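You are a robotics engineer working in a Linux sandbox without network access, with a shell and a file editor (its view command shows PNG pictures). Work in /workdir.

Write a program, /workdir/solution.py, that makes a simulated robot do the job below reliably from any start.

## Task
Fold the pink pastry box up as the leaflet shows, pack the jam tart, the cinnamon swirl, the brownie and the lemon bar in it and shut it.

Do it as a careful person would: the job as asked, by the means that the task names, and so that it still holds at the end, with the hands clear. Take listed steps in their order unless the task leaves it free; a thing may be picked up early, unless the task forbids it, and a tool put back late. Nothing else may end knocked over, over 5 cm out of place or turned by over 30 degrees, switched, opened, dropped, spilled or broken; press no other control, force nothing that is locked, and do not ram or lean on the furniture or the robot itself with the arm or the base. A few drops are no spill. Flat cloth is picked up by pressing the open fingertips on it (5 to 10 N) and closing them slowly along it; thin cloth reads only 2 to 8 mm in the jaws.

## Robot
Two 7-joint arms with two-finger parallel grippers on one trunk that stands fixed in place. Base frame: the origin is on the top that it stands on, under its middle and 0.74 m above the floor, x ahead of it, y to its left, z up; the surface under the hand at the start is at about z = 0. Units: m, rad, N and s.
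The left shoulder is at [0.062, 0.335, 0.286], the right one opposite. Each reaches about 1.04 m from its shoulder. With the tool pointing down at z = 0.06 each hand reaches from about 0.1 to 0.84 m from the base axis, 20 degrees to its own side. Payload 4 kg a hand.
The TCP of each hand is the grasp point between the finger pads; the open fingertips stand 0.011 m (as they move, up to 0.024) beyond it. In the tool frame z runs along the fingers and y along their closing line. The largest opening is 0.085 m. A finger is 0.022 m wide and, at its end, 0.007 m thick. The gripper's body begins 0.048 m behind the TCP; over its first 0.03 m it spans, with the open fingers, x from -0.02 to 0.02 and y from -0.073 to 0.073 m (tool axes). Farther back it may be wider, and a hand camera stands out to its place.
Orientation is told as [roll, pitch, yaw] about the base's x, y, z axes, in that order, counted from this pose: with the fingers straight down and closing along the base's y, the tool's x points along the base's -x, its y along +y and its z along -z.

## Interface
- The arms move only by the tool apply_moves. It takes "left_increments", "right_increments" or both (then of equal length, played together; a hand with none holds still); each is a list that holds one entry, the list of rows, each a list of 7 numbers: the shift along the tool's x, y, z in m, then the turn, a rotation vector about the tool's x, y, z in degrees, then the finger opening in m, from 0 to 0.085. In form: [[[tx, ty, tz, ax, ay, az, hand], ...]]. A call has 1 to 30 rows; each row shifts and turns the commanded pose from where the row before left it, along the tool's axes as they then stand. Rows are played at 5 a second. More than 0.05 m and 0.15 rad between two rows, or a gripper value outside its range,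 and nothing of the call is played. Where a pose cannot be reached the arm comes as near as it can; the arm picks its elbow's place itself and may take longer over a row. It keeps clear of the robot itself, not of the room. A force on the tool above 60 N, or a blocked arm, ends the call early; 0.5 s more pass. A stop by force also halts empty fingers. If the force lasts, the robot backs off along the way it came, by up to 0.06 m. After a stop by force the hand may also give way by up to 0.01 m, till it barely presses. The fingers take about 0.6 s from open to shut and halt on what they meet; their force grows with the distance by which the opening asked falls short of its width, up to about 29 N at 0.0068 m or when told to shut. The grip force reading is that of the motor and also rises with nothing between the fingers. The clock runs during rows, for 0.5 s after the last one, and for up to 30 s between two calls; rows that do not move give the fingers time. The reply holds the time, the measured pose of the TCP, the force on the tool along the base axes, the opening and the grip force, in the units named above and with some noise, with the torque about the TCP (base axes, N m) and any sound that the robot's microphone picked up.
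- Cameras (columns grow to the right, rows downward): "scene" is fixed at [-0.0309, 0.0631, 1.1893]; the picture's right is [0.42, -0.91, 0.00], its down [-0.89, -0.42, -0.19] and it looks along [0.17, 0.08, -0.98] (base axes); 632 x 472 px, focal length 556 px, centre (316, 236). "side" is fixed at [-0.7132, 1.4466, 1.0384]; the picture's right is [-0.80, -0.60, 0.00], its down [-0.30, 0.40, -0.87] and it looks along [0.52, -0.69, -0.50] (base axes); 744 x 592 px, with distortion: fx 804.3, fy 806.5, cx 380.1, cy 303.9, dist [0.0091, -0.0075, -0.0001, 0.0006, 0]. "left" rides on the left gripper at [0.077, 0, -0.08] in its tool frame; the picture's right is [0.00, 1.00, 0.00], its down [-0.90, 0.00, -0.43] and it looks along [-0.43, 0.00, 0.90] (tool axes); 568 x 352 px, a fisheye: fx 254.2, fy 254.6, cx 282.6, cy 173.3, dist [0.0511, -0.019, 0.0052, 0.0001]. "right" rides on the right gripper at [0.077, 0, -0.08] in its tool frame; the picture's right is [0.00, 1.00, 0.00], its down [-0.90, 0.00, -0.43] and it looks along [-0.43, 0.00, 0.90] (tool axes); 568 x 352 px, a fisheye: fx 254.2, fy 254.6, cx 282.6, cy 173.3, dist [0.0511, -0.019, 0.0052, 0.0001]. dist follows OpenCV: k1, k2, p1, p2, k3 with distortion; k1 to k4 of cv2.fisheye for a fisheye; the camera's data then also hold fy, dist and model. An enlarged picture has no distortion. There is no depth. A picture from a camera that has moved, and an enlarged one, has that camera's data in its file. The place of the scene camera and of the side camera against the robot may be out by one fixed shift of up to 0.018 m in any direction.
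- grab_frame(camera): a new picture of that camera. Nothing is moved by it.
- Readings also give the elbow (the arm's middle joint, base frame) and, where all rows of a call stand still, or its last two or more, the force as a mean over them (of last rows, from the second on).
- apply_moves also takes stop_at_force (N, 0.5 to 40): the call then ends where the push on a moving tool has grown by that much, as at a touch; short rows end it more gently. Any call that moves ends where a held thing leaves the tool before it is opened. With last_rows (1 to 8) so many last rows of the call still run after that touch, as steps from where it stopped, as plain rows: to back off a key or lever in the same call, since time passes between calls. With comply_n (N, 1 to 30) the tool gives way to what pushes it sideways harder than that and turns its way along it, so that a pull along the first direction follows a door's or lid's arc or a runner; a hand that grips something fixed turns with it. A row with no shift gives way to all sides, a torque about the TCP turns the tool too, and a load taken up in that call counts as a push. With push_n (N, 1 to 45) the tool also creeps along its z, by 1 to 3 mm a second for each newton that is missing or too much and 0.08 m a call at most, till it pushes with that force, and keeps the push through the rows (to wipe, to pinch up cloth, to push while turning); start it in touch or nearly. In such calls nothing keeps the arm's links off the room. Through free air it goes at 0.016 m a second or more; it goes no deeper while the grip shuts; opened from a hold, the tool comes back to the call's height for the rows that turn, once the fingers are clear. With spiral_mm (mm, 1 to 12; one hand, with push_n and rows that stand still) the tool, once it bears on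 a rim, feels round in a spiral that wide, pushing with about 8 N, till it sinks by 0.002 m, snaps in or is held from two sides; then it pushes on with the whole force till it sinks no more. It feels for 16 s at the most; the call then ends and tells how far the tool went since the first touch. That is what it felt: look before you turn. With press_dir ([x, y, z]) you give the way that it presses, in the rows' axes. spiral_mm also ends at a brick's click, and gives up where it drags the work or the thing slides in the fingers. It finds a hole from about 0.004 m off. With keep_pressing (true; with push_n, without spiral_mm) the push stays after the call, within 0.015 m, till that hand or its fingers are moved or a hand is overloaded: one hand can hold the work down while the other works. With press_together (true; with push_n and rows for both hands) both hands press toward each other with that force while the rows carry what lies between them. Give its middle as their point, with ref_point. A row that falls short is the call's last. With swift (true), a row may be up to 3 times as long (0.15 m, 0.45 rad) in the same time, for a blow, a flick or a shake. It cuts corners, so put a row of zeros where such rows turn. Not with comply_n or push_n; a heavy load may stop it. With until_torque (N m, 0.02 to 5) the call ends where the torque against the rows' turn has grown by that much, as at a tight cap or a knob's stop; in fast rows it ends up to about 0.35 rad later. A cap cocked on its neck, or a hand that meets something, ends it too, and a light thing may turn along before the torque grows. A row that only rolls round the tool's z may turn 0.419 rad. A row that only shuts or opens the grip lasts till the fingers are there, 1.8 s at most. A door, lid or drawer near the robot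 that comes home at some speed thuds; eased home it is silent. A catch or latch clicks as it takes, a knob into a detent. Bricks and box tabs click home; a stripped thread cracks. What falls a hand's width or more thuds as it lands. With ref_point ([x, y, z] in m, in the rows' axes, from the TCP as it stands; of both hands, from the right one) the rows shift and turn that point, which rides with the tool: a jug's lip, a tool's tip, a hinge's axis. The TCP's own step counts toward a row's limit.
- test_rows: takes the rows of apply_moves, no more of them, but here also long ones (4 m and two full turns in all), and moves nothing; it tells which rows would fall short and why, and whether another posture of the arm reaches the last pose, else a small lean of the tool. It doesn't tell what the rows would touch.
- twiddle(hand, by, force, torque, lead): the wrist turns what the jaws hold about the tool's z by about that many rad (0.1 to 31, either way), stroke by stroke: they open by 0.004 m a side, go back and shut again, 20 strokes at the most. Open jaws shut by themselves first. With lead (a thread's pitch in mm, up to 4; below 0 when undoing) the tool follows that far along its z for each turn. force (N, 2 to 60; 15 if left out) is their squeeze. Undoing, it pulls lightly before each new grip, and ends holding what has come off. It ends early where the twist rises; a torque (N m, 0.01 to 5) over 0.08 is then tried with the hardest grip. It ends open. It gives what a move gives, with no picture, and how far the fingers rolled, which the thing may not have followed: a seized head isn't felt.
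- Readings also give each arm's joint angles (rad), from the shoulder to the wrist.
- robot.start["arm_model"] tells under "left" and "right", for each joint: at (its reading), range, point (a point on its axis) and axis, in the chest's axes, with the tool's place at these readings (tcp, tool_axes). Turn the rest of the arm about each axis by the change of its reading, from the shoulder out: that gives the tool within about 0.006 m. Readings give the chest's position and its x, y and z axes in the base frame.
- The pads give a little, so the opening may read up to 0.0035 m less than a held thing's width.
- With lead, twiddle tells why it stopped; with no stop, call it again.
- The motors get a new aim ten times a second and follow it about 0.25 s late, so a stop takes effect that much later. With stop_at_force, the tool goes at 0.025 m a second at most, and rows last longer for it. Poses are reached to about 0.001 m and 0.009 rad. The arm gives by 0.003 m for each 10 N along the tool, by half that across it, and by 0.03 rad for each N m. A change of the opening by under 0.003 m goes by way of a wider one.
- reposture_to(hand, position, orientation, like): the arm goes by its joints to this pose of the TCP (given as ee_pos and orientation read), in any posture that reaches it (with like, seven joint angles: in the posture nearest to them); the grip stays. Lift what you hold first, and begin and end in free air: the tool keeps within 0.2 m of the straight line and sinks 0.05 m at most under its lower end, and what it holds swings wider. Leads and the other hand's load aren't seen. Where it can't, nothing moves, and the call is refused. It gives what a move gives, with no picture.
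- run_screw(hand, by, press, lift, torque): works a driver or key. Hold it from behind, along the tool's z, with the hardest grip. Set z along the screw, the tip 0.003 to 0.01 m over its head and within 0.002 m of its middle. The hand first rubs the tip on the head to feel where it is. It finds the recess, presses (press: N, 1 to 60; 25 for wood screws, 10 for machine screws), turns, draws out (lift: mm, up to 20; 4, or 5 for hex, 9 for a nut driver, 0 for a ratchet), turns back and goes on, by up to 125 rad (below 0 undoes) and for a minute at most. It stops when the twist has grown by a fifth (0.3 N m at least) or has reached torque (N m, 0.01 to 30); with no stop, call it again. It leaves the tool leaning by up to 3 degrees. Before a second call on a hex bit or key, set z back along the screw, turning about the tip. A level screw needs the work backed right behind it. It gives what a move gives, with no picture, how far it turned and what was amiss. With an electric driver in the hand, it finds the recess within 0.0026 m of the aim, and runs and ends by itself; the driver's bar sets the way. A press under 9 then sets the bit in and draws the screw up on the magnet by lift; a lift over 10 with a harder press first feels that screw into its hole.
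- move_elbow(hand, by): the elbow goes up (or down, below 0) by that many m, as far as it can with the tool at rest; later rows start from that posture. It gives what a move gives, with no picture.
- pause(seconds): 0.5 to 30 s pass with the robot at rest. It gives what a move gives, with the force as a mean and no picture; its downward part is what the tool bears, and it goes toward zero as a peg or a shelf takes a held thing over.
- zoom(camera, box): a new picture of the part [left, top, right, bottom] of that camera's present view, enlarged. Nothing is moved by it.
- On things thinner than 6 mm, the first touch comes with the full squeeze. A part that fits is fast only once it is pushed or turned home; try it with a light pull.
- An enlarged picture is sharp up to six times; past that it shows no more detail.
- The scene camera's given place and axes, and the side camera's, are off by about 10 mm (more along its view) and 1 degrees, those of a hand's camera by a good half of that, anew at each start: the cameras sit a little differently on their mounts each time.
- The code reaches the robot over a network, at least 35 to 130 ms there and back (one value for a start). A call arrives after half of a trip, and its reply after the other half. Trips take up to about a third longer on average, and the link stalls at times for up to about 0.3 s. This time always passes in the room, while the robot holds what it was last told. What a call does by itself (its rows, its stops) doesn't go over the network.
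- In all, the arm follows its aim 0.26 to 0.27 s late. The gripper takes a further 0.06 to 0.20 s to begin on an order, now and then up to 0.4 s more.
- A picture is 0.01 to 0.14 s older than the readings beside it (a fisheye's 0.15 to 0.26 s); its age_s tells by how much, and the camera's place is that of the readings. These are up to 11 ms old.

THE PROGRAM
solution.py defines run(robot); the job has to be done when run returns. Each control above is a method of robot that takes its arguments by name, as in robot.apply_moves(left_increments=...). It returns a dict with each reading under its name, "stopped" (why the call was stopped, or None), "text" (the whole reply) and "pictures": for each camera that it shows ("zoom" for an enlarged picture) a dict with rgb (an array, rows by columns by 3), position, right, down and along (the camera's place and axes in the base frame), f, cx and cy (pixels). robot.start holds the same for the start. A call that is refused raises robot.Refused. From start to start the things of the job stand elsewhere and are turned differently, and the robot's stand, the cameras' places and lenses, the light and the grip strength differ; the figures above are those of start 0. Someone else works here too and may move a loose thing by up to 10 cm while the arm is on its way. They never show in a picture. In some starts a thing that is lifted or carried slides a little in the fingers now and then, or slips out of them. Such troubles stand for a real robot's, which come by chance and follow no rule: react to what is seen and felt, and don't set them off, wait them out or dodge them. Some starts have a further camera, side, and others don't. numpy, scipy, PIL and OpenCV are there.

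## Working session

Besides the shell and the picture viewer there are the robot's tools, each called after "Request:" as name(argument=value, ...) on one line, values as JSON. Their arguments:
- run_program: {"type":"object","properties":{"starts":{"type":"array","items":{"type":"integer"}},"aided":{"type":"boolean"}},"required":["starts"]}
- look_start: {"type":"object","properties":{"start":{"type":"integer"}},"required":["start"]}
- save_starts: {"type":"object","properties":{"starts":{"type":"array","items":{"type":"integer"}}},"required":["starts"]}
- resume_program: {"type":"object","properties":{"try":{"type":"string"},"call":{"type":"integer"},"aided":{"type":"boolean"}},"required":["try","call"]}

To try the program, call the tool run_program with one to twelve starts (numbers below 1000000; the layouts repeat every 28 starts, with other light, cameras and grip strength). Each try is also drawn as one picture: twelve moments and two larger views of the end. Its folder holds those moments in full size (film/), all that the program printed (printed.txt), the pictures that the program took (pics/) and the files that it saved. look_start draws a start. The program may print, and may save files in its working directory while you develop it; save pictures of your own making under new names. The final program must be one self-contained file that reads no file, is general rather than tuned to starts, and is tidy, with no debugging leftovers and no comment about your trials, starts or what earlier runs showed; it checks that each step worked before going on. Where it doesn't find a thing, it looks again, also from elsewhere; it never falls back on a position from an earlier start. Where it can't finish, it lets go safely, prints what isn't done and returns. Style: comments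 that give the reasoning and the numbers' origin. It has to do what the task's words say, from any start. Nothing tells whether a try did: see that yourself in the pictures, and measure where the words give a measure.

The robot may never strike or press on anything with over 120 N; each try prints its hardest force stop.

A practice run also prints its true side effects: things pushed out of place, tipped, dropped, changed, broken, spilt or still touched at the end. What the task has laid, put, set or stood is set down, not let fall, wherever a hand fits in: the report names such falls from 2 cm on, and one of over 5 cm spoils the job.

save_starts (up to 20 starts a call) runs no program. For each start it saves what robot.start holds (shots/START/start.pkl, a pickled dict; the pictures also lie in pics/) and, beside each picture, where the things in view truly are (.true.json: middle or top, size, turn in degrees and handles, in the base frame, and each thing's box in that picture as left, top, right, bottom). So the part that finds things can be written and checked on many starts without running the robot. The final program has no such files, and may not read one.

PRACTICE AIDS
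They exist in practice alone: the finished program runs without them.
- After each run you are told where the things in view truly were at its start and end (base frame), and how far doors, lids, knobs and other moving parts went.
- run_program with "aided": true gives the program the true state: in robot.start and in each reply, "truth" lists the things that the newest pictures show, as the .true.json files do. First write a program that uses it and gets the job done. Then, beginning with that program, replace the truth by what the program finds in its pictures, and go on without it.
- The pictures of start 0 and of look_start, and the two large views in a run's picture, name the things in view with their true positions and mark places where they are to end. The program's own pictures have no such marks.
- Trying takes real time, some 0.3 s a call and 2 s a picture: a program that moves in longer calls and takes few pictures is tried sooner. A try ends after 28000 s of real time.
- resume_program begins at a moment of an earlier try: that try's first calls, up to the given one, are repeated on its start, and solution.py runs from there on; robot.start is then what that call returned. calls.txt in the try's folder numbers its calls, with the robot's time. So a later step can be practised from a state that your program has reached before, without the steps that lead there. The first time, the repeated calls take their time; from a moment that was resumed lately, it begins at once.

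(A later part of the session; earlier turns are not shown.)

```bash
cd /workdir; cat src/c_room.py src/d_arm.py
```

```text
# ---------------------------------------------------------------------------- the room

SLATE = rectangle(170, 190)
SLATE_TOP = 8.0
PASTRY_HEIGHT = 18.0
SHOULDERS = {"left": np.array([62.0, 335, 286]), "right": np.array([62.0, -335, 286])}


class Room:
    """Whatever stands on or by the table: for each kind, its height and a map of the distance
    to its footprint. A place counts as taken until a picture has shown bare table there."""

    GRID = Map((-300, -1000), (900, 1000), 5)
    CLUTTER_HEIGHT = 270   # the leaflet's stand is the tallest loose thing
    ROBOT = ("mast", "mast foot", "arm feet")   # flat card slides under these

    def __init__(self):
        xy = self.GRID.xy
        feet = np.min([length(xy - shoulder[:2]) for shoulder in SHOULDERS.values()], 0)
        self.obstacles = {
            "mast": (length(xy) - 25, np.inf),
            "mast foot": (length(xy - [10, 0]) - 60, 90),
            "arm feet": (feet - 55, 300),
            "clutter": (np.full(xy.shape[:2], -50.0), self.CLUTTER_HEIGHT),
        }
        self.slate, self.easel = None, np.zeros(xy.shape[:2])

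    def learn(self, views, card):
        """Map the table from survey pictures; card lists the outlines of the blank's panels."""
        grid = self.GRID
        spots = [grid.spots(view, 0) for view in views]
        bare = np.max([ndimage.uniform_filter(v.sample(v.wood, s), 3) for v, s in zip(views, spots)], 0) > 0.6
        grey = np.max([v.sample(v.slate, s) for v, s in zip(views, spots)], 0) * ~bare
        blank = ndimage.binary_dilation(grid.drawn(card), iterations=2)
        parts = ndimage.label(ndimage.binary_opening(bare, iterations=2) | blank)[0]
        free = parts == np.bincount(parts[blank]).argmax()
        corners = cv2.boxPoints(cv2.minAreaRect(grid.xy[free].astype(np.float32)))
        grey *= grid.drawn([corners])   # the floor is grey too
        bands = [((grey - (bare | blank)) / 2, -np.inf, 0), (free, 0, 25)]
        slate, (within, around) = grid.match([SLATE], np.arange(0, 180, 3), bands)
        if within < 0.1 or around < 0.5:
            raise Trouble("the slate is not in sight")
        self.move_slate(slate)
        free |= self.obstacles["slate"][0] < 20
        # The table stands against a wall, which is taken to rise from its far edge.
        a, b = sorted(corners[np.argsort(corners[:, 0])[2:]], key=lambda corner: corner[1])
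        self.obstacles["wall"] = ((grid.xy - a) @ heading(bearing(b - a) + 90), np.inf)
        # A panel's width of card may overhang the near edge.
        self.obstacles["near edge"] = (grid.xy[..., 0] - np.sort(corners[:, 0])[1] + WALL, CARD)
        # The robot hides the strip that it stands on, and has entries of its own.
        free |= (grid.xy[..., 0] < 90) | (self.obstacles["arm feet"][0] < 50)
        self.set_clutter(ndimage.binary_opening(~free, iterations=2))

    def set_clutter(self, taken):
        """The leaflet's easel faces the robot and leans back by 33 degrees, so in front of it the
        gap grows with the height. Two thirds of that are counted on."""
        distances = self.GRID.distances(taken)
        facing = -ndimage.gaussian_filter(distances, 1.5, order=(1, 0)) / self.GRID.cell
        self.obstacles["clutter"], self.easel = (distances, self.CLUTTER_HEIGHT), 0.43 * ramp(facing, 0.3, 1)

    def move_slate(self, place):
        self.slate = place
        taken = self.GRID.drawn([placed(SLATE, place)]) > 0
        self.obstacles["slate"] = (self.GRID.distances(taken), SLATE_TOP + PASTRY_HEIGHT)

    def gaps(self, points):
        """For each kind of obstacle, how far the points are from it; below 0 inside."""
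        cells = np.round((points[..., :2] - self.GRID.low) / self.GRID.cell).astype(int)
        cells = np.ravel_multi_index(np.moveaxis(cells, -1, 0), self.GRID.xy.shape[:2], mode="clip")
        for kind, (distances, height) in self.obstacles.items():
            aside, above = distances.ravel()[cells], np.maximum(points[..., 2] - height, 0)
            if kind == "clutter":
                aside = aside + self.easel.ravel()[cells] * np.minimum(points[..., 2], height)
            yield kind, np.where(above > 0, np.hypot(np.maximum(aside, 0), above), aside)


class Pastry:
    """A pastry's shape and looks, and its slot in the box.

    The outline's x is the way that the hand faces, so the jaws close across its width. The
    four slots were laid out to leave the most room between pastries, walls and opening
    fingers when they are filled in order, and to keep clear of the flap that tucks in at the
    front. Each slot faces so that a hand that leans back leans away from the walls.
    """

    def __init__(self, name, size, core, rim, slot):
        self.name, self.core, self.rim, self.slot, self.width = name, core, rim, slot, size[-1]
        self.round = len(size) == 1
        self.outline = self.width / 2 * heading(np.arange(0, 360, 15)) if self.round else rectangle(*size)
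        self.place, self.foot, self.seen = None, SLATE_TOP, False

    def locate(self, views, centre, radius, foot, cell=1.0):
        """Seek it within radius of centre, standing at the height foot. Its colours are mostly
        those of its top, but its near side shows too, so it is taken to lie a little lower."""
        grid = Map(centre[:2] - radius - 45, centre[:2] + radius + 45, cell)
        sums, seen = 0, 0
        for view in views:
            spots = grid.spots(view, foot + 0.7 * PASTRY_HEIGHT)
            colours, weight = view.pastry_colours(), view.sample(view.coloured, spots)
            sums = sums + weight * [view.sample(colours[key], spots) for key in (self.core, self.rim, "cake")]
            seen = seen + weight
        core, rim, cake = sums / (seen + 0.05)
        yaws = [0] if self.round else np.arange(0, 180, 3 * cell)
        place, scores = grid.match([self.outline], yaws, [(core, -np.inf, -10), (rim, -6, 0), (-cake, 0, 8)])
        found = scores[0] > 0.55 and scores[1] + scores[2] > 0.17
        self.scores = scores
        if found:
            self.place, self.foot, self.seen = place, foot, True
        return found


def order_of_packing():
    return [Pastry("brownie", (50, 40), "chocolate", "cake", (-43, -12, -15)),
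            Pastry("lemon bar", (54, 34), "lemon", "cake", (15, -15, -15)),
            Pastry("cinnamon swirl", (50,), "crust", "cake", (-25, 34, 100)),
            Pastry("jam tart", (51,), "filling", "crust", (34, 29, 43))]


# ---------------------------------------------------------------------------- the arms

# A hand's pose is six numbers: the TCP; the way it faces, which is away from its camera; how
# far it leans back, toward the camera; and the opening of its fingers.
X, Y, Z, YAW, LEAN, GRIP = range(6)
FINGER_HALF_WIDTH = 11.0
UPPER_ARM, FOREARM, WRIST_TO_TCP = 421.0, 314.0, 310.0   # from the robot's arm model

# The hand as balls, from its outline in pictures: x, y and z in the tool frame, the radius, and
# how far y grows with the opening.
HAND_BALLS = np.array(
    [(0, side * y, z, radius, side * share) for side in (1, -1) for y, z, radius, share in
     ((2, 11, 13, 0.5), (16, -21, 16, 0.35), (30, -41, 18, 0.3), (44, -63, 19, 0.14), (26, -85, 22, 0))]
    + [(x, y, z, radius, 0) for x, y, z, radius in
       ((-32, 0, -102, 25), (77, 0, -99, 24), (50, 22, -151, 31), (50, -22, -151, 31), (0, 0, -130, 41),
        (0, 0, -170, 41), (0, 0, -210, 42), (0, 0, -250, 46), (0, 0, -WRIST_TO_TCP, 58))])
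HAND = slice(0, len(HAND_BALLS))
LINKS = slice(len(HAND_BALLS), None)
RADII = np.concatenate([HAND_BALLS[:, 3], [52, 52, 62, 58, 58, 58]])


def overhang(grip):
    """How far the fingertips stand beyond the TCP: they swing on an arc, from 24 shut to 11."""
    return 24 - 53 * (1 - np.sqrt(1 - (np.maximum(grip / 2 - 5, 0) / 57) ** 2))


def tool_axes(poses):
    """The tool's x, y and z as the columns of a matrix."""
    (c, s), (upright, tilt) = (np.moveaxis(heading(poses[..., k]), -1, 0) for k in (YAW, LEAN))
    rows = [(-c * upright, -s, c * tilt), (-s * upright, c, s * tilt), (-tilt, 0 * c, -upright)]
    return np.stack([np.stack(row, -1) for row in rows], -2)


def fingertip(point, face, lean=0, grip=0, ahead=0):
    """The pose that has the fingers' end at point, or a spot so far ahead of its middle."""
    pose = np.array([*point, face, lean, grip], float)
    pose[:3] -= tool_axes(pose) @ (-ahead, 0, overhang(grip))
    return pose


def front_edge(point, face, lean=0):
    return fingertip(point, face, lean, ahead=FINGER_HALF_WIDTH)


def changed(poses, index, value):
    poses = np.array(poses, float)
    poses[..., index] = value
    return poses


def in_base(poses, place):
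    """Poses told in the box frame, for a box that stands at place."""
    out = placed(poses, place)
    out[..., YAW] += np.asarray(place)[..., 2]
    return out


def flipped(poses):
    """The same fingers in the same place, with the camera on their other side."""
    return np.asarray(poses) * [1, 1, 1, 1, -1, 1] + [0, 0, 0, 180, 0, 0]


def hand_balls(poses):
    centres = HAND_BALLS[:, :3] + (poses[..., GRIP, None] * HAND_BALLS[:, 4])[..., None] * [0, 1, 0]
    return poses[..., None, :3] + centres @ np.swapaxes(tool_axes(poses), -1, -2)


def gap_between(balls, others, part=slice(None)):
    """The least gap between a part of one arm and the other; the links may be left out of both."""
    radii = RADII[:balls.shape[-2]]
    apart = length(balls[..., part, None, :] - others[..., None, :, :])
    return (apart - radii[part, None] - radii).min((-2, -1))


class Link:
    """The robot, with its latest readings and a count of the clicks that it has heard."""

    def __init__(self, robot):
        self.robot, self.readings, self.clicks = robot, robot.start, 0

    def call(self, control, **arguments):
        try:
            reply = getattr(self.robot, control)(**arguments)
        except self.robot.Refused as refusal:
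            raise Trouble(f"{control} was refused: {refusal}") from refusal
        if "left_ee_pos" in reply:
            self.readings = reply
        self.clicks += str(reply.get("heard", "")).count("click")
        return reply

    def wait(self, seconds):
        self.call("pause", seconds=seconds)


class Arm:
    """One arm. Its yaw is kept unwrapped, because the last joint cannot go all the way round."""

    def __init__(self, link, side):
        self.link, self.side, self.shoulder = link, side, SHOULDERS[side]
        self.pose = np.append(1000 * self.read("ee_pos"), [0, 0, min(85, 1000 * self.read("gripper_width"))])
        roll = np.degrees(self.read("joint angles")[6]) * (1 if side == "right" else -1)
        self.pose[YAW] = bearing(self.pose[:3] - self.shoulder) + 180 + roll
        self.took = None   # while it holds a pastry, the pose in which it took it
        self.sync()

    def read(self, key):
        return np.array(self.link.readings[f"{self.side}_{key}"], float)

    def sync(self):
        """Take the measured pose for the commanded one. Rows are relative, so the two drift
        apart through stops and pushes; in free air and at rest this makes rows exact again."""
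        angles = self.read("orientation")
        self.axes = Rotation.from_euler("xyz", angles).as_matrix() * [-1, 1, -1]
        yaw = self.pose[YAW] + wrap(np.degrees(angles[2]) - self.pose[YAW])
        self.pose = np.array([*1000 * self.read("ee_pos"), yaw, -np.degrees(angles[1]), self.pose[GRIP]])

    def tip(self, ahead=0):
        """Where the fingers' end is, as measured."""
        return 1000 * self.read("ee_pos") + self.axes @ (-ahead, 0, overhang(self.pose[GRIP]))

    def jaws(self):
        return 1000 * float(self.read("gripper_width"))

    # -- the arm's shape and limits

    def to_wrist(self, poses):
        return poses[..., :3] - WRIST_TO_TCP * tool_axes(poses)[..., 2] - self.shoulder

    def roll(self, poses):
        """The yaw counted from the arm's own direction; the last joint spans 5 to 355 of it."""
        return poses[..., YAW] - bearing(self.to_wrist(poses))

    def wound(self, poses):
        """A run of poses, turned by as many full turns as bring its first into the joint's range."""
        poses = np.array(poses, float)
        poses[..., YAW] -= 360 * np.floor(self.roll(poses[..., :1, :]) / 360)
        return poses

    def balls(self, poses, elbow=None):
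        """Centres of the balls that cover hand and arm; the elbow as high as it goes, if not given."""
        hand = hand_balls(poses)
        wrist = hand[..., -1, :]
        if elbow is None:
            span = length(wrist - self.shoulder)[..., None]
            way = (wrist - self.shoulder) / span
            along = np.minimum((span ** 2 + UPPER_ARM ** 2 - FOREARM ** 2) / (2 * span), UPPER_ARM)
            upward = UP - way * way[..., 2:]
            upward /= length(upward)[..., None]
            elbow = self.shoulder + along * way + np.sqrt(UPPER_ARM ** 2 - along ** 2) * upward
        links = [wrist + t * (elbow - wrist) for t in (0.35, 0.67, 1)]
        links += [elbow + t * (self.shoulder - elbow) for t in (0.22, 0.44, 0.66)]
        return np.concatenate([hand, np.stack(links, -2)], -2)

    def present_balls(self):
        return self.balls(self.pose, 1000 * self.read("elbow"))

    def slack(self, poses, room, over_slate=False):
        """What is left, in mm or degrees, of reach, of roll and of the gap to the room. The
        elbow's stops keep the wrist 245 to 735 from the shoulder. The robot steers its links
        round its own body, so for that only the hand is tested."""
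        span, roll, balls = length(self.to_wrist(poses)), self.roll(poses), self.balls(poses)
        gaps = [(gap - RADII)[..., slice(None) if kind in ("wall", "clutter") else HAND].min(-1)
                for kind, gap in room.gaps(balls) if not (over_slate and kind == "slate")]
        return np.stack([np.minimum(span - 252, 722 - span), np.minimum(roll - 15, 345 - roll),
                         np.min(gaps, 0) - 5], -1)

    # -- moving

    def rows(self, poses):
        rows, place, axes = [], self.pose[:3], self.axes
        for pose, after in zip(poses, tool_axes(np.array(poses))):
            turn = np.degrees(Rotation.from_matrix(axes.T @ after).as_rotvec())
            rows.append([*((pose[:3] - place) @ axes / 1000).tolist(), *turn.tolist(), float(pose[GRIP]) / 1000])
            place, axes = pose[:3], after
        return {f"{self.side}_increments": [rows]}

    def rehearse(self, poses):
        """Ask the robot, which knows its joints and its body better than the balls here do."""
        if "every row is in reach" not in self.link.call("test_rows", **self.rows(poses))["text"]:
            raise OutOfReach(f"the {self.side} arm would fall short")

    def line(self, poses, step):
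        """Rows' worth of poses along straight lines through poses, each turned the short way."""
        path = [self.pose]
        for pose in poses:
            start, move = path[-1], pose - path[-1]
            move[YAW] = wrap(move[YAW])
            count = int(np.ceil(max(length(move[:3]) / step, length(move[3:5]) / 7.5, 1e-6)))
            path += [start + move * k / count for k in range(1, count + 1)]
        return path[1:]

    def play(self, path, push=None, **options):
        """Play one pose a row, pushing with the force vector push. False if a force stopped it."""
        while path:
            part, path = path[:30], path[30:]
            if push is not None:
                options.update(push_n=float(length(push)), press_dir=(push @ self.axes / length(push)).tolist())
            reply = self.link.call("apply_moves", **self.rows(part), **options)
            self.pose, self.axes = np.array(part[-1]), tool_axes(part[-1])
            short, stop = "out of reach" in reply["text"], reply["stopped"]
            if short or stop or push is not None:
                self.pose[YAW] = part[len(part) // 2][YAW]
                self.sync()
            if short:
                raise OutOfReach(f"the {self.side} arm fell short")
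            emptied = re.search(r"row (\d+).*left the tool", stop or "")
            if emptied and self.took is not None:
                self.took = None
                raise Trouble(f"the pastry has slipped out of the {self.side} hand")
            if emptied:
                # The robot also says so when both fingertips come off card that they only touched.
                path = self.line([part[max(int(emptied[1]), 1) - 1]], 48) + part[int(emptied[1]):] + path
            elif stop:
                return False
        return True

    def go(self, *poses, step=48, guard=None, settle=False):
        """Move through poses. With guard, a push of so many newtons is taken for a mishap."""
        path = self.line(poses, step)
        path += path[-1:] * (2 if settle else 0)
        if not self.play(path, **({"stop_at_force": guard} if guard else {})):
            raise Trouble(f"the {self.side} hand met something")
        if settle:
            self.sync()

    def feel(self, shift, force):
        """Creep along shift, at 10 mm a second; True if the hand was stopped by force."""
        return not self.play(self.line([self.pose + np.append(shift, [0, 0, 0])], 2), stop_at_force=force)

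    def touch_down(self, height):
        """Land the fingertip on a surface at about that height. So light a threshold is now and
        then tripped by noise; a real obstacle trips it again in the same place."""
        for _ in range(5):
            self.feel(UP * (height - 4 - self.tip()[2]), 3)
            lowest = min(self.tip(side * FINGER_HALF_WIDTH)[2] for side in (-1, 1))
            if lowest < height + 1:
                return
        if lowest > height + 3:
            raise Trouble(f"the {self.side} hand landed on something")

    def press(self, force, keep=False):
        if not self.play([self.pose] * 6, push=-force * UP, **({"keep_pressing": True} if keep else {})):
            raise Trouble(f"the {self.side} hand was overloaded")

    def set_jaws(self, grip):
        self.play([changed(self.pose, GRIP, grip)])

    def rise(self, height):
        """Go straight up."""
        self.go(changed(self.pose, Z, max(height, self.pose[Z])), settle=True)
```

```bash
cd /workdir; cat src/e_plan.py
```

```text
# ---------------------------------------------------------------------------- planning

HOVER = 150.0   # TCP height from which a hand clears the box's walls and its camera sees the box
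HIGH = 380.0    # TCP height from which a hand clears the leaflet
CAMERA_SETBACK = 77.0

# An option is one way to do something, in the box frame: an arm and its poses; the runs of poses,
# each with a cost, that the other arm may keep step with; the fold angles that the card passes through;
# a cost of its own; and whatever its maker needs to recognise it.
Option = collections.namedtuple("Option", "arm poses holds angles cost tag")


def strain(slack, comfort):
    """A cost that is 0 with comfort to spare, grows as the slack is used up, then is infinite."""
    cost = np.where(slack < 0, np.inf, 200 * np.maximum(0, 1 - slack / comfort) ** 2)
    return cost.sum(-1)


def cheapest_ways(free, weight, steps, start, ring=False):
    """Dijkstra's search over the free cells of a grid, which are numbered in their order. steps
    has the cost of a step along each axis; with ring, the last axis joins up. Returns each
    cell's cost from start, and its predecessor."""
    number = np.where(free, free.cumsum().reshape(free.shape) - 1, -1)
    number = np.pad(number, [(0, 1)] * (free.ndim - 1) + [(0, 0 if ring else 1)], constant_values=-1)
    edges = []
    for move in itertools.product((-1, 0, 1), repeat=free.ndim):
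        beside = np.roll(number, move, range(free.ndim))
        pairs = (number >= 0) & (beside >= 0) & (0 < np.count_nonzero(move) <= 2)
        edges.append((number[pairs], beside[pairs], weight[beside[pairs]] * length(np.multiply(move, steps))))
    sources, targets, costs = (np.concatenate(column) for column in zip(*edges))
    graph = coo_matrix((costs, (sources, targets)), (len(weight),) * 2).tocsr()
    return dijkstra(graph, indices=start, return_predecessors=True)


def way_to(cell, before):
    way = [cell]
    while before[way[0]] >= 0:
        way.insert(0, before[way[0]])
    return way


def wall_grip(u, v, face):
    # At this height the pads hold the wall's upper 30 mm, and the tips stay above the pastries.
    return np.array([u, v, 47, face, 0, 30.0])


class Planner:
    """Finds routes for the hands, and places and routes for the box."""

    COMFORT = np.array([70, 35, 35])   # of reach, roll and gap, as in Arm.slack
    STEPS = np.array([20, 20, 10])     # of the grid of box places
    TRIP = 100                         # the cost of moving the box at all

    def __init__(self, room, box, arms):
        self.room, self.box, self.arms = room, box, arms
        self.failed = []

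    def other(self, arm):
        return self.arms[1 - self.arms.index(arm)]

    def hand_route(self, arm, goal):
        """Poses that lead to goal clear of the room and the other arm, or None. The way is sought
        on a grid of place, height and roll, never lower than its ends, and then pulled straight.
        Near its ends it may be as tight as they are."""
        start, goal, still = arm.pose, arm.wound([goal])[0], self.other(arm).present_balls()

        def slack(poses):
            apart = gap_between(arm.balls(poses), still) - 25
            return np.concatenate([arm.slack(poses, self.room) - [10, 0, 10], apart[..., None]], -1)

        tight = np.minimum(slack(np.array([start, goal])) - 4, 0)

        def clear(a, b):
            poses = np.linspace(a, b, 3 + int(length((b - a)[:4]) / 15))
            near = ramp(length(poses[:, None, :4] - [start[:4], goal[:4]]), 200, 60)
            return (slack(poses) >= (near[..., None] * tight).min(1)).all()

        route = [start, goal]
        if not clear(start, goal):
            low = min(start[Z], goal[Z], HIGH)
            axes = (np.arange(120, 541, 35), np.arange(-680, 681, 40), (low, (low + HIGH) / 2, HIGH),
                    np.arange(30, 331, 25), [0], [goal[GRIP]])
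            nodes = np.stack(np.meshgrid(*axes, indexing="ij"), -1)[..., 0, 0, :].astype(float)
            nodes[..., YAW] += bearing(nodes[..., :3] - arm.shoulder)
            free = np.array([(slack(part) > 8).all(-1) for part in nodes])
            nodes = nodes[free]
            ends = [next((i for i in length(nodes[:, :4] - end[:4]).argsort()[:60] if clear(end, nodes[i])), None)
                    for end in (start, goal)]
            if None in ends:
                return None
            cost, before = cheapest_ways(free, np.ones(len(nodes)), (1, 1, 2, 1), ends[0])
            if np.isinf(cost[ends[1]]):
                return None
            rest, route = [*nodes[way_to(ends[1], before)], goal], [start]
            while rest:
                skip = next((k for k in range(len(rest) - 1, 0, -1) if clear(route[-1], rest[k])), 0)
                route.append(rest[skip])
                rest = rest[skip + 1:]
        # No stretch may turn by half a turn, or the hand would take it the other way.
        return np.vstack([np.linspace(a, b, 2 + int(abs(b - a)[YAW] / 150))[1:] for a, b in zip(route, route[1:])])

    def viewpoint(self, spot, target, height, used):
        """An arm and a pose that bring a camera above spot, with target in the picture. The
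        camera sees little of what lies behind it. Yaws that were used before are avoided."""
        offsets = np.arange(-150, 151, 30)
        x, y, yaw = (axis.ravel() for axis in np.meshgrid(offsets, offsets, np.arange(0, 360, 20)))
        camera = spot[:2] + np.c_[x, y]
        behind = ((camera - target[:2]) * heading(yaw)).sum(1)
        cost = 2 * np.hypot(x, y) + 4 * np.maximum(behind, 0) + sum(300 * (abs(wrap(yaw - a)) < 60) for a in used)
        choices = []
        for arm in self.arms:
            poses = np.c_[camera + CAMERA_SETBACK * heading(yaw), 0 * x + height, yaw, 0 * x, 0 * x + arm.pose[GRIP]]
            poses = arm.wound(poses[:, None])[:, 0]
            total = cost + strain(arm.slack(poses, self.room), self.COMFORT) + length((poses - arm.pose)[:, :4]) / 4
            total += 60 * (gap_between(arm.balls(poses), self.other(arm).present_balls()) < 25)
            choices.append((total.min(), arm, poses[total.argmin()]))
        cost, arm, pose = min(choices, key=lambda choice: choice[0])
        if np.isinf(cost):
            raise Trouble("no camera can be brought there")
        return arm, pose

    def grips(self):
        """The ways to take hold of the box by a wall that stands."""
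        walls = [(sign * 81.5, 0, 90) for sign, name in ((1, "right side"), (-1, "left side"))
                 if self.box.angle(name) > 60]
        if self.box.angle("inner wall") > 80:
            walls.append((0, -64.5, 0))
        return [(arm, wall_grip(u, v, face + turn)) for arm in self.arms for u, v, face in walls for turn in (0, 180)]

    def hover_height(self):
        return max(HOVER, border_points(self.box.place, self.box.angles)[:, 2].max() + 60)

    def from_above(self, pose):
        return np.array([pose, changed(pose, Z, self.hover_height())])

    def slack(self, arm, poses, places):
        """An arm's least slack over a run of poses of the box frame, for each place of the box."""
        return arm.slack(arm.wound(in_base(poses, places[:, None])), self.room).min(1)

    def intrusion(self, places, margin, angles, under_robot=True):
        """For each place and each kind of obstacle, how much of the card comes within margin."""
        outline = border_points((0, 0, 0), angles)[CUT][::3]
        counts = outline[:, 2] > (4 if under_robot else -np.inf)
        parts = [[(np.maximum(margin - gap, 0) * (counts if kind in Room.ROBOT else 1)).sum(-1)
                  for kind, gap in self.room.gaps(placed(outline, part[:, None]))]
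                 for part in np.array_split(places, len(places) // 3000 + 1)]
        return np.hstack(parts).T

    def box_routes(self):
        """The places that the box can be slid to, the cost of getting there, and each one's
        predecessor. A flat blank cannot be gripped, and so not turned. A box that starts on or
        under something may move, but only so that it is never deeper in."""
        here, angles, grips = self.box.place, self.box.angles, self.grips()
        axes = [np.arange(np.ceil((low - at) / step), (high - at) / step)
                for low, high, at, step in zip((60, -520), (540, 520), here, self.STEPS)]
        axes = [np.union1d(axis, [0]) for axis in axes] + [np.arange(36 if grips else 1)]
        cells = np.stack(np.meshgrid(*axes, indexing="ij"), -1)
        places, start = here + cells * self.STEPS, (cells == 0).all(-1)
        depth = self.intrusion(places.reshape(-1, 3), 10, angles)
        free = (depth <= 1.1 * depth[start.ravel()]).all(1).reshape(start.shape)
        if grips:
            free[free] = np.any([(self.slack(arm, self.from_above(grip), places[free]) > 10).all(-1) for arm, grip in grips], 0)
        free |= start
        weight = 1 + self.intrusion(places[free], 20, angles, under_robot=False).sum(1) ** 0.5 / 8
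        cost, before = cheapest_ways(free, weight, (2, 2, 2.5), start[free].argmax(), ring=bool(grips))
        return places[free], np.where(cost > 0, cost + self.TRIP, np.inf), before

    def best_at(self, options, places, trip, spare):
        """The cheapest way, among options and places: cost, option, run of holds, place's number."""
        for place in self.failed:
            trip = trip + 300 * ((length((places - place)[:, :2]) < 50) & (abs(wrap(places[:, 2] - place[2])) < 25))
        best = (np.inf,)
        for option in options:
            cost, other = trip + option.cost, self.other(option.arm)
            live = np.flatnonzero(cost < best[0])
            # The places are tried in batches, cheapest first, as long as one may still win.
            for batch in np.array_split(live[cost[live].argsort()], len(live) // 400 + 1):
                batch = batch[cost[batch] < best[0]]
                cost[batch] += strain(self.slack(option.arm, option.poses, places[batch]) - spare, self.COMFORT)
                cost[batch] += np.where(self.intrusion(places[batch], 4 + spare, option.angles).any(1), np.inf, 0)
                for extra, hold in option.holds:
                    batch = batch[cost[batch] < best[0]]
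                    total = cost[batch] + extra
                    if hold is not None:
                        total += strain(self.slack(other, np.unique(hold, axis=0), places[batch]) - spare, self.COMFORT)
                        # The fold has seen to the gap between the hands; here the links count.
                        live = total < best[0]
                        a, b = (arm.balls(in_base(poses, places[batch[live], None]))
                                for arm, poses in ((option.arm, option.poses), (other, hold)))
                        apart = np.minimum(gap_between(a, b, LINKS), gap_between(b, a, LINKS)).min(1, keepdims=True)
                        total[live] += strain(apart - spare, 45)
                    if total.min(initial=np.inf) < best[0]:
                        best = (total.min(), option, hold, batch[total.argmin()])
        return best

    def choose(self, options):
        """The best option, its run of holds, and the box's route: one place if it can stay."""
        here = self.box.place[None]
        stay = self.best_at(options, here, np.zeros(1), 0)
        if stay[0] < self.TRIP:
            return *stay[1:3], here
        places, trip, before = self.box_routes()
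        trip += 3 * self.intrusion(places, 25, self.box.angles, under_robot=False).sum(1) ** 0.5
        # A new place must be roomier than the present one need be, for the box never lands just so.
        move = self.best_at(options, places, np.where(trip < stay[0], trip, np.inf), 6)
        if np.isinf(min(stay[0], move[0])):
            raise Trouble("there is no place on the table where the arms can do it")
        if stay[0] <= move[0]:
            return *stay[1:3], here
        route = places[way_to(move[3], before)]
        route[:, 2] = route[0, 2] + np.append(0, np.cumsum(wrap(np.diff(route[:, 2]))))
        return *move[1:3], route

    def leg(self, route):
        """The grip that takes the box farthest along a route: arm, poses of the hand, places."""
        def reach(grip):
            arm, pose = grip
            runs = arm.wound(in_base(self.from_above(pose)[:, None], route))
            slack = arm.slack(runs, self.room).min(0)
            count = np.append((slack > 0).all(-1), False).argmin()
            return count, -strain(slack[:count], self.COMFORT).max(initial=0)

        arm, pose = max(self.grips(), key=reach)
        count = reach((arm, pose))[0]
        if count < 2:
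            raise Trouble("no hand can take the box along its route")
        return arm, pose, route[:count]

    def stroke(self, route):
        """How to drag the flat blank along the start of a route: arm, two poses, and whether the
        slate lies on the card. The finger pulls in line with what resists, so as not to turn it."""
        here = route[0]
        card = border_points(here, self.box.angles)
        under = dict(self.room.gaps(card))["slate"] < 5
        shift = (route[min(len(route) - 1, 2 if under.any() else 6)] - here)[:2]
        across = heading(bearing(shift) + 90)
        resisting = card[under if under.any() else CUT, :2].mean(0)
        options = []
        for arm, u, v, face in itertools.product(self.arms, (-50, 0, 50), range(-40, 221, 20), range(0, 360, 60)):
            pose = in_base(fingertip((u, v, CARD), face), here)
            # The finger slips on the card for about a fifth of its way.
            poses = arm.wound([pose, pose + np.append(1.2 * shift, np.zeros(4))])
            offline = abs((pose[:2] - resisting) @ across) * (4 if under.any() else 1)
            options.append((strain(arm.slack(poses, self.room).min(0), self.COMFORT) + offline + abs(u) / 5, arm, poses))
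        cost, arm, poses = min(options, key=lambda option: option[0])
        if np.isinf(cost):
            raise Trouble("no hand reaches the blank")
        return arm, poses, under.any()
```

```bash
cd /workdir; cat src/f_folds.py
```

```text
# ---------------------------------------------------------------------------- the folds

def peak_for(rest):
    """Card springs back: bent to an angle for some seconds, it rests at 0.65 of it less 8.5."""
    return (rest + 8.5) / 0.65


def holds_at(*spots):
    """Ways to stand a fingertip on one of the spots of the card."""
    return [fingertip((*spot, CARD + FINGER_HALF_WIDTH * abs(heading(lean)[1])), face, lean)[None]
            for spot in spots for lean in (0, 12, -12, 22, -22) for face in range(0, 360, 45)]


class Fold:
    """A job for two hands, told in the box frame. The holder's fingertip pins the box as one of
    holds has it, in line with the worker's push, or the blank would spin. Each of paths is one
    way for the worker. result has the angles to expect; the first is checked against least,
    by a camera above the spot vantage, from where the panel stands out against the table."""

    HOLD_FORCE = 15   # with friction of 0.4 to 0.5 on both faces, this bears the worker's 5 N twice over
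    REHEARSED = 30    # so many poses of the path are tested beforehand, with the holder in place

    def __init__(self, holds, paths, result, least, vantage):
        self.holds, self.paths, self.result, self.least, self.vantage = holds, paths, result, least, vantage
        self.panel = next(iter(result))
        # Pressing the lid to the table rears the tray up, by the back wall's angle.
        self.pins_lid = holds[0][0, Y] > PANELS["lid"][1][0][1]

    def options(self, job):
        """Both hands hover, the holder sinks, the worker sinks, works and rises, the holder rises.
        Holds are left out in which the hand would touch the worker or a wall that stands."""
        angles, height = job.box.angles, job.hover_height()
        walls = border_points((0, 0, 0), changed(angles, [INDEX["back wall"], INDEX["lid"]], 0))
        walls = walls[walls[:, 2] > 20]
        angles[INDEX[self.panel]] = max(angles[INDEX[self.panel]], 25)
        angles[INDEX["base"]] = self.pins_lid * angles[INDEX["back wall"]]
        for path in self.paths:
            first, last = changed(path[[0, -1]], Z, height)
            work, holds = np.array([first, first, *path, last, last]), []
            few = np.r_[0, 1, np.linspace(2, len(path) + 1, 7).round().astype(int), -2, -1]
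            for hold in self.holds:
                run = hold[np.minimum(np.arange(-2, len(work) - 2).clip(0), len(hold) - 1)]
                run[[0, -1], Z] = height
                balls = hand_balls(run)
                to_walls = (length(balls[1, :, None] - walls) - RADII[HAND, None]).min(initial=np.inf)
                gap = min(gap_between(balls, hand_balls(work)).min(), to_walls if len(hold) == 1 else np.inf)
                if gap > 0:
                    holds.append((5 * max(0, 10 - gap) + 8 * max(0, abs(hold[0, LEAN]) - 12), run[few]))
            for arm in job.arms:
                yield Option(arm, work[few], holds, angles, 0, (self, path))

    def outcomes(self, box):
        """What may come of a try, in steps from the result back to how the box is now."""
        return [{name: angle + share * (box.angle(name) - angle) for name, angle in self.result.items()}
                for share in np.linspace(0, 1, 6)]

    def done(self, job):
        return job.box.angle(self.panel) >= self.least

    def try_harder(self, box):
        """Called when the fold has fallen short of least."""


class PushUp(Fold):
    """Lift a flat panel's edge by friction, then push the panel up and over with the shut fingers."""

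    def __init__(self, holds, hinge, out, radius, result, least, dwell=8):
        self.hinge, self.out, self.radius, self.dwell = np.array(hinge, float), out, radius, dwell
        super().__init__(holds, [], result, least, self.hinge - 70 * heading(out))
        self.plan(peak_for(result[self.panel]))

    def at(self, away, height):
        return front_edge((*(self.hinge + away * heading(self.out)), height), self.out + 180)

    def plan(self, peak):
        self.peak, r = min(peak, 165), self.radius
        arc = [self.at(*(0.74 * r * heading(a) + (0, CARD / 2) + CARD / 2 * heading(a - 90)))
               for a in np.linspace(50, self.peak, 9)]
        # A level push would jam on an edge that is lifted so little, so the finger rises with it.
        self.forth = [self.at(r + 7, 3), *(self.at(a * r, b * r) for a, b in ((0.97, 0.06), (0.83, 0.28), (0.66, 0.45))), *arc]
        self.back = [*arc[-2:2:-1], self.at(r + 7, 0.7 * r)]
        path = np.array(self.forth + self.back)
        self.paths = [path, flipped(path)]

    def try_harder(self, box):
        if box.angle(self.panel) > 0.7 * self.least:
            self.plan(self.peak + (self.result[self.panel] - box.angle(self.panel)) / 0.65)

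    def lying(self, box):
        # From 20 degrees on, the finger's path meets the edge well above the finger's end.
        return box.angle(self.panel) < 20

    def lift_edge(self, job, worker, start):
        """Stand beside the edge, press on it with 5 N and take it along an arc to 55 degrees,
        from where it springs back to about 25."""
        out = np.append(heading(self.out + job.box.place[2]), 0)
        worker.touch_down(0)
        edge = job.in_base(self.at(self.radius, 0))
        for _ in range(3):
            beyond = (worker.pose - edge)[:3] @ out
            if not worker.feel(-out * (beyond + 9), 5):
                raise Trouble(f"the edge of the {self.panel} is not where it was seen")
            if (worker.pose - edge)[:3] @ out < 3:
                break
        worker.play([worker.pose] * 3, push=-5 * out)
        for first, last in ((0, 15), (15, 35), (35, 55)):
            # Rows of 1.6 mm let the push keep up. The first push is level, lest it lift off.
            job.swing(worker, out, self.radius, first, last, -5, 1.6, (first + last) / 2 if first else 0)
        job.move(worker, [changed(start, Z, start[Z] + 0.8 * self.radius)], step=15, settle=True)

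    def perform(self, job, holder, worker, path):
        job.descend(worker, path[0])
        if self.lying(job.box):
            self.lift_edge(job, worker, path[0])
            job.move(worker, path[:1], step=15)
        job.move(worker, path[1:len(self.forth)], step=8, guard=14)
        job.link.wait(self.dwell)
        job.move(worker, path[len(self.forth):], step=15)


class RaiseFront(PushUp):
    """The front wall is three panels in a row, which all bend as their far edge is pushed up.
    The two creases of its top are only 5 mm apart, and whichever gives first takes nearly all of
    a fold. That must be the outer one, or the inner wall ends up too high for its slots. So the
    path ends with the finger's flat end on the wall's top, which bends that crease alone."""

    def __init__(self):
        super().__init__(holds_at((0, 55)), (0, -124), -90, 55,
                         {"front wall": 46, "wall top": 45, "inner wall": 10}, 30, dwell=8)

    def plan(self, peak):
        way = [(-186, 3), (-179, 3), (-172, 13), (-155, 31), (-135, 52), (-110, 66), (-85, 74), (-60, 78),
               (-45, 74), (-46, 66), (-49, 60), (-48, 56.5)]
        self.peak, self.forth = peak, [front_edge((0, v, z), 90) for v, z in way]
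        self.back = [front_edge((0, v, 78), 90) for v in (-55, -150)]
        path = np.array(self.forth + self.back)
        self.paths = [path, flipped(path)]

    def lying(self, box):
        return box.angle("front wall") + box.angle("wall top") < 15


class RollFront(Fold):
    """With open fingers, stand the front wall up, take the inner wall over the ears and down, and
    squeeze it home. A hard squeeze would hold its two tabs up by friction; light ones, each with
    a stroke downward, work them into their slots. A push on the wall's top then clicks them in."""

    # v of the inner and of the outer finger, and the height of their ends. The way in depends on
    # how the front stands: just raised, sprung back from an earlier try, or upright but loose.
    RAISED = [(-135, -195, 65), (-92, -152, 76), (-52, -112, 77), (-36, -100, 68), (-34, -98, 52), (-34, -98, 44)]
    SPRUNG = [(-46, -116, 33), (-26, -94, 42), (-12, -80, 48), (-2, -69, 49), (-34, -69, 47)]
    OVER = [(-34, -70, 44), (-36, -69, 28), (-42, -69, 17)]
    SQUEEZE = [(-48, -68.5, 18), (-64, -68.5, 18), (-64, -68.5, 13), (-48, -68.5, 13)]

    def __init__(self):
        result = {"front wall": 90, "wall top": 88, "inner wall": 91, "right side": 89.5, "left side": 89.5,
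                  "right front ear": 90, "left front ear": 90}
        super().__init__(holds_at((0, 55)), [], result, 80, (0, -20))
        self.clicked = False

    @staticmethod
    def straddle(way, face):
        return np.array([fingertip((0, (inner + outer) / 2, z), face, grip=inner - outer) for inner, outer, z in way])

    def options(self, job):
        bent = job.box.angle("wall top") + job.box.angle("inner wall")
        way = (self.RAISED + self.OVER if bent < 75 else self.SPRUNG + self.OVER if bent < 160 else [])
        self.paths = [self.straddle(way + self.SQUEEZE, face) for face in (0, 180)]
        return super().options(job)

    def perform(self, job, holder, worker, path):
        clicks, face = job.link.clicks, path[0, YAW]
        squeeze, top = self.straddle(self.SQUEEZE, face), fingertip((0, -64.5, WALL + 12), face)
        job.descend(worker, path[0])
        for pose in path[1:-len(squeeze)]:
            job.move(worker, [pose], step=6, guard=25)
        for _ in range(3):
            for pose in [*squeeze] * 3:
                job.move(worker, [pose], step=2, settle=True)
            job.move(worker, [changed(top, GRIP, squeeze[0, GRIP])], settle=True)
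            worker.set_jaws(0)
            worker.feel(-14 * UP, 3)
            worker.press(15)
            self.clicked = job.link.clicks > clicks
            if self.clicked:
                return
            if worker.tip()[2] < WALL - 2:
                break
            job.move(worker, [top, changed(top, GRIP, squeeze[0, GRIP])], settle=True)
            job.move(worker, squeeze[:1], step=5, guard=10)
        raise Trouble("the tabs have not clicked")

    def outcomes(self, box):
        sprung = ((89, 75, 105), (44, 30, 5), (48, 42, 28), (45, 52, 48), (50, 52, 65))
        return [self.result] + [{**dict.fromkeys(self.result, 85), **dict(zip(self.result, a))} for a in sprung]

    def done(self, job):
        if self.clicked:
            job.box.expect_angles(self.result, 0.7)   # locked, all of these are rigid
        return self.clicked


class FoldEar(Fold):
    """Sweep an ear round its upright crease. sign is +1 on the right, end +1 at the back. At the
    front the side is not locked yet and would give way to a high push, so there the hand turns
    with the ear, leans back and touches with its very tip, low down. At the back the fingers
    reach in only so far that their joints pass over the ear, and may face any way."""

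    def __init__(self, sign, end):
        self.sign, self.end = sign, end
        name = f"{'right' if sign > 0 else 'left'} {'back' if end > 0 else 'front'} ear"
        spots = [(-45, 50), (-25, 50)] if end < 0 else [(-45, 10), (-45, -12), (-22, -25)]
        super().__init__(holds_at(*np.multiply(spots, (sign, 1))), [], {name: 86}, 74, (35 * sign, 40 * end))
        # The sweep leaves the side leaning out by some 12 degrees, with the ear's tip raised into
        # the inner wall's way. Pushed upright once, it stays within 5 degrees.
        way = ((100, -95, 15), (108, -62, 30), (108, -45, 36), (81, -45, 36), (100, -45, 36))
        self.nudge = [front_edge((u * sign, v, z), 90 + 90 * sign, 12) for u, v, z in way]
        self.plan(peak_for(86))

    def at(self, angle, face, outside=0):
        sense = self.sign * self.end
        along = 90 * self.end + sense * angle
        push = along + 90 * sense
        spot = (81 * self.sign, 64.5 * self.end) + 38 * heading(along) - (1 + outside) * heading(push)
        if face is None:
            return front_edge((*spot, 12), push, 12)
        girth = abs(heading(push - face)) @ (FINGER_HALF_WIDTH, 13)   # the shut fingers are 22 by 26
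        return fingertip((*(spot - girth * heading(push)), 26), face)

    def plan(self, peak):
        self.peak, self.paths = min(peak, 155), []
        for face in [None] if self.end < 0 else range(0, 180, 45):
            sweep = [self.at(angle, face) for angle in np.linspace(0, self.peak, 21)]
            path = np.array([self.at(0, face, 22), *sweep, *sweep[-2:6:-1], *(self.nudge if self.end < 0 else [])])
            self.paths += [path, flipped(path)]

    def try_harder(self, box):
        if box.angle(self.panel) > 0.7 * self.least:
            self.plan(self.peak + 8)

    def perform(self, job, holder, worker, path):
        job.descend(worker, path[0])
        job.move(worker, path[1:22], step=6, guard=16)
        job.link.wait(8)
        job.move(worker, path[22:], step=12)


class RaiseBack(Fold):
    """Take the raised flap between the fingers and swing lid and back wall up as one, pulling
    3 N outward so that the crease between them stays straight. That crease must stay stiff
    until the end, or the lid folds instead of lifting the wall. The lid is then laid back, for
    its wings are folded lying and the box is packed from above."""

    RADIUS = 181   # from the back crease to the flap's

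    def __init__(self):
        arc = [(67, 44) + self.RADIUS * heading(a) for a in (30, 60, 90, 45, 0)]
        way = [(260, 24, 60), (256, 30, 40), (249, 42, 12), (248.5, 44, 0)] + [(v, z, 0) for v, z in arc]
        paths = [np.array([(0, v, z, face, 0, grip) for v, z, grip in way], float) for face in (0, 180)]
        super().__init__(holds_at((0, -30), (-25, -25), (25, -25)), paths,
                         {"back wall": 15, "flap": 38}, 0, (0, 130))
        self.swung = False

    def perform(self, job, holder, worker, path):
        job.descend(worker, path[0])
        job.move(worker, path[1:4], step=3)
        worker.set_jaws(0)
        if not 0.9 < worker.jaws() < 5:
            raise Trouble("the flap is not between the fingers")
        out = np.append(heading(90 + job.box.place[2]), 0)
        for first in range(0, 90, 15):
            job.swing(worker, out, self.RADIUS, first, first + 15, 3, 8, first + 7.5)
        job.link.wait(3)
        self.swung = worker.jaws() > 0.9
        for first in range(90, 0, -15):
            job.swing(worker, out, self.RADIUS, first, first - 15, 3, 8, first - 7.5)
        worker.set_jaws(40)

    def done(self, job):
        return self.swung


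class Shut(Fold):
    """The worker gets behind the lid and swings it up and over, while the holder stands on the
    front wall. The holder then bends the flap in past that wall, and the lid is pressed home.
    The flap, sprung outward, keeps it shut by rubbing on the wall."""

    HOLD_FORCE, REHEARSED = 12, 9
    # Angles of back wall and lid, how far below the lid's end the finger is, and its lean.
    RISE = [(16, 4, 38, 15), (24, 6, 32, 15), (35, 8, 26, 15), (48, 10, 22, 15), (62, 10, 24, 15),
            (76, 10, 30, 15), (88, 10, 37, 14)]

    def __init__(self):
        rise = [(67, 0) + WALL * heading(wall) + 127 * heading(wall + lid) - below * heading(90 - lean)
                for wall, lid, below, lean in self.RISE]
        self.rise = [front_edge((0, 268, 12), -90, 12), front_edge((0, 244, 12), -90, 15)]
        self.rise += [front_edge((0, *spot), -90, way[3]) for spot, way in zip(rise, self.RISE)]
        path = np.array(self.rise + [self.on_lid(45, 90), self.on_lid(62, 50), self.on_lid(95, 60)])
        hold = np.array([self.at_front(-62, WALL + CARD)] * len(self.rise) + [self.at_front(-105, 66)])
        super().__init__([hold], [path], {"lid": 92, "back wall": 88, "flap": 87}, 85, (0, -40))

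    @staticmethod
    def at_front(v, z):
        return front_edge((0, v, z), 90, 12)

    @staticmethod
    def on_lid(angle, radius):
        spot = (67, WALL + 1.5) + radius * heading(90 + angle) + CARD / 2 * heading(angle)
        return front_edge((0, *spot), -90, 14)

    def perform(self, job, holder, worker, path):
        job.descend(worker, path[0])
        job.move(worker, path[1:2], step=5)
        job.move(worker, self.rise[2:], step=8, guard=16)
        job.move(worker, [self.on_lid(a, 90) for a in (15, 30, 38)], step=4, guard=16)
        job.move(holder, [self.at_front(-64, 62), self.at_front(-105, 66)], settle=True)
        job.move(worker, [self.on_lid(*spot) for spot in ((45, 90), (52, 85), (58, 70), (62, 50))], step=4)
        job.move(holder, [self.at_front(*spot) for spot in ((-85, 66), (-75, 62), (-65, 59), (-57, 58))], step=3)
        job.move(worker, [self.on_lid(a, 50) for a in range(66, 83, 4)], step=2)
        job.move(holder, [self.at_front(-75, 62), self.at_front(-105, 80)])
        job.move(worker, [self.on_lid(86, 60)], step=3)
        worker.play(worker.line([job.in_base(self.on_lid(95, 60))], 2), stop_at_force=8)
        job.link.wait(4)


def leaflet_steps():
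    """The leaflet's steps 2 to 8, each a set of folds that may be done in any order."""
    def side(sign, name):
        result = {f"{name} side": 87, f"{name} front ear": -4, f"{name} back ear": -4}
        return PushUp(holds_at((-58 * sign, 0), (-42 * sign, 0)), (81 * sign, 0), 90 - 90 * sign, 54, result, 78)

    def wing(sign, name):
        return PushUp(holds_at((-55 * sign, 190), (-42 * sign, 190)), (77.6 * sign, 200), 90 - 90 * sign, 45.4, {f"{name} wing": 90}, 83)

    hands = ((1, "right"), (-1, "left"))
    # The flap is first bent just enough to serve as a handle. Later it is left short of square,
    # since its spring is what holds the lid shut.
    handle = PushUp(holds_at((0, 160)), (0, 248), 90, 46, {"flap": 45}, 30, dwell=3)
    flap = PushUp(holds_at((0, 140)), (0, 248), 90, 46, {"flap": 68}, 61)
    return [("put up the sides", [side(*hand) for hand in hands]),
            ("fold in the front ears", [FoldEar(sign, -1) for sign, _ in hands]),
            ("raise the front wall", [RaiseFront()]),
            ("lock the inner wall", [RollFront()]),
            ("fold in the back ears", [FoldEar(sign, 1) for sign, _ in hands]),
            ("get hold of the lid", [handle]),
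            ("raise the back wall", [RaiseBack()]),
            ("fold the lid's wings", [wing(*hand) for hand in hands]),
            ("fold the lid's flap", [flap])]
```

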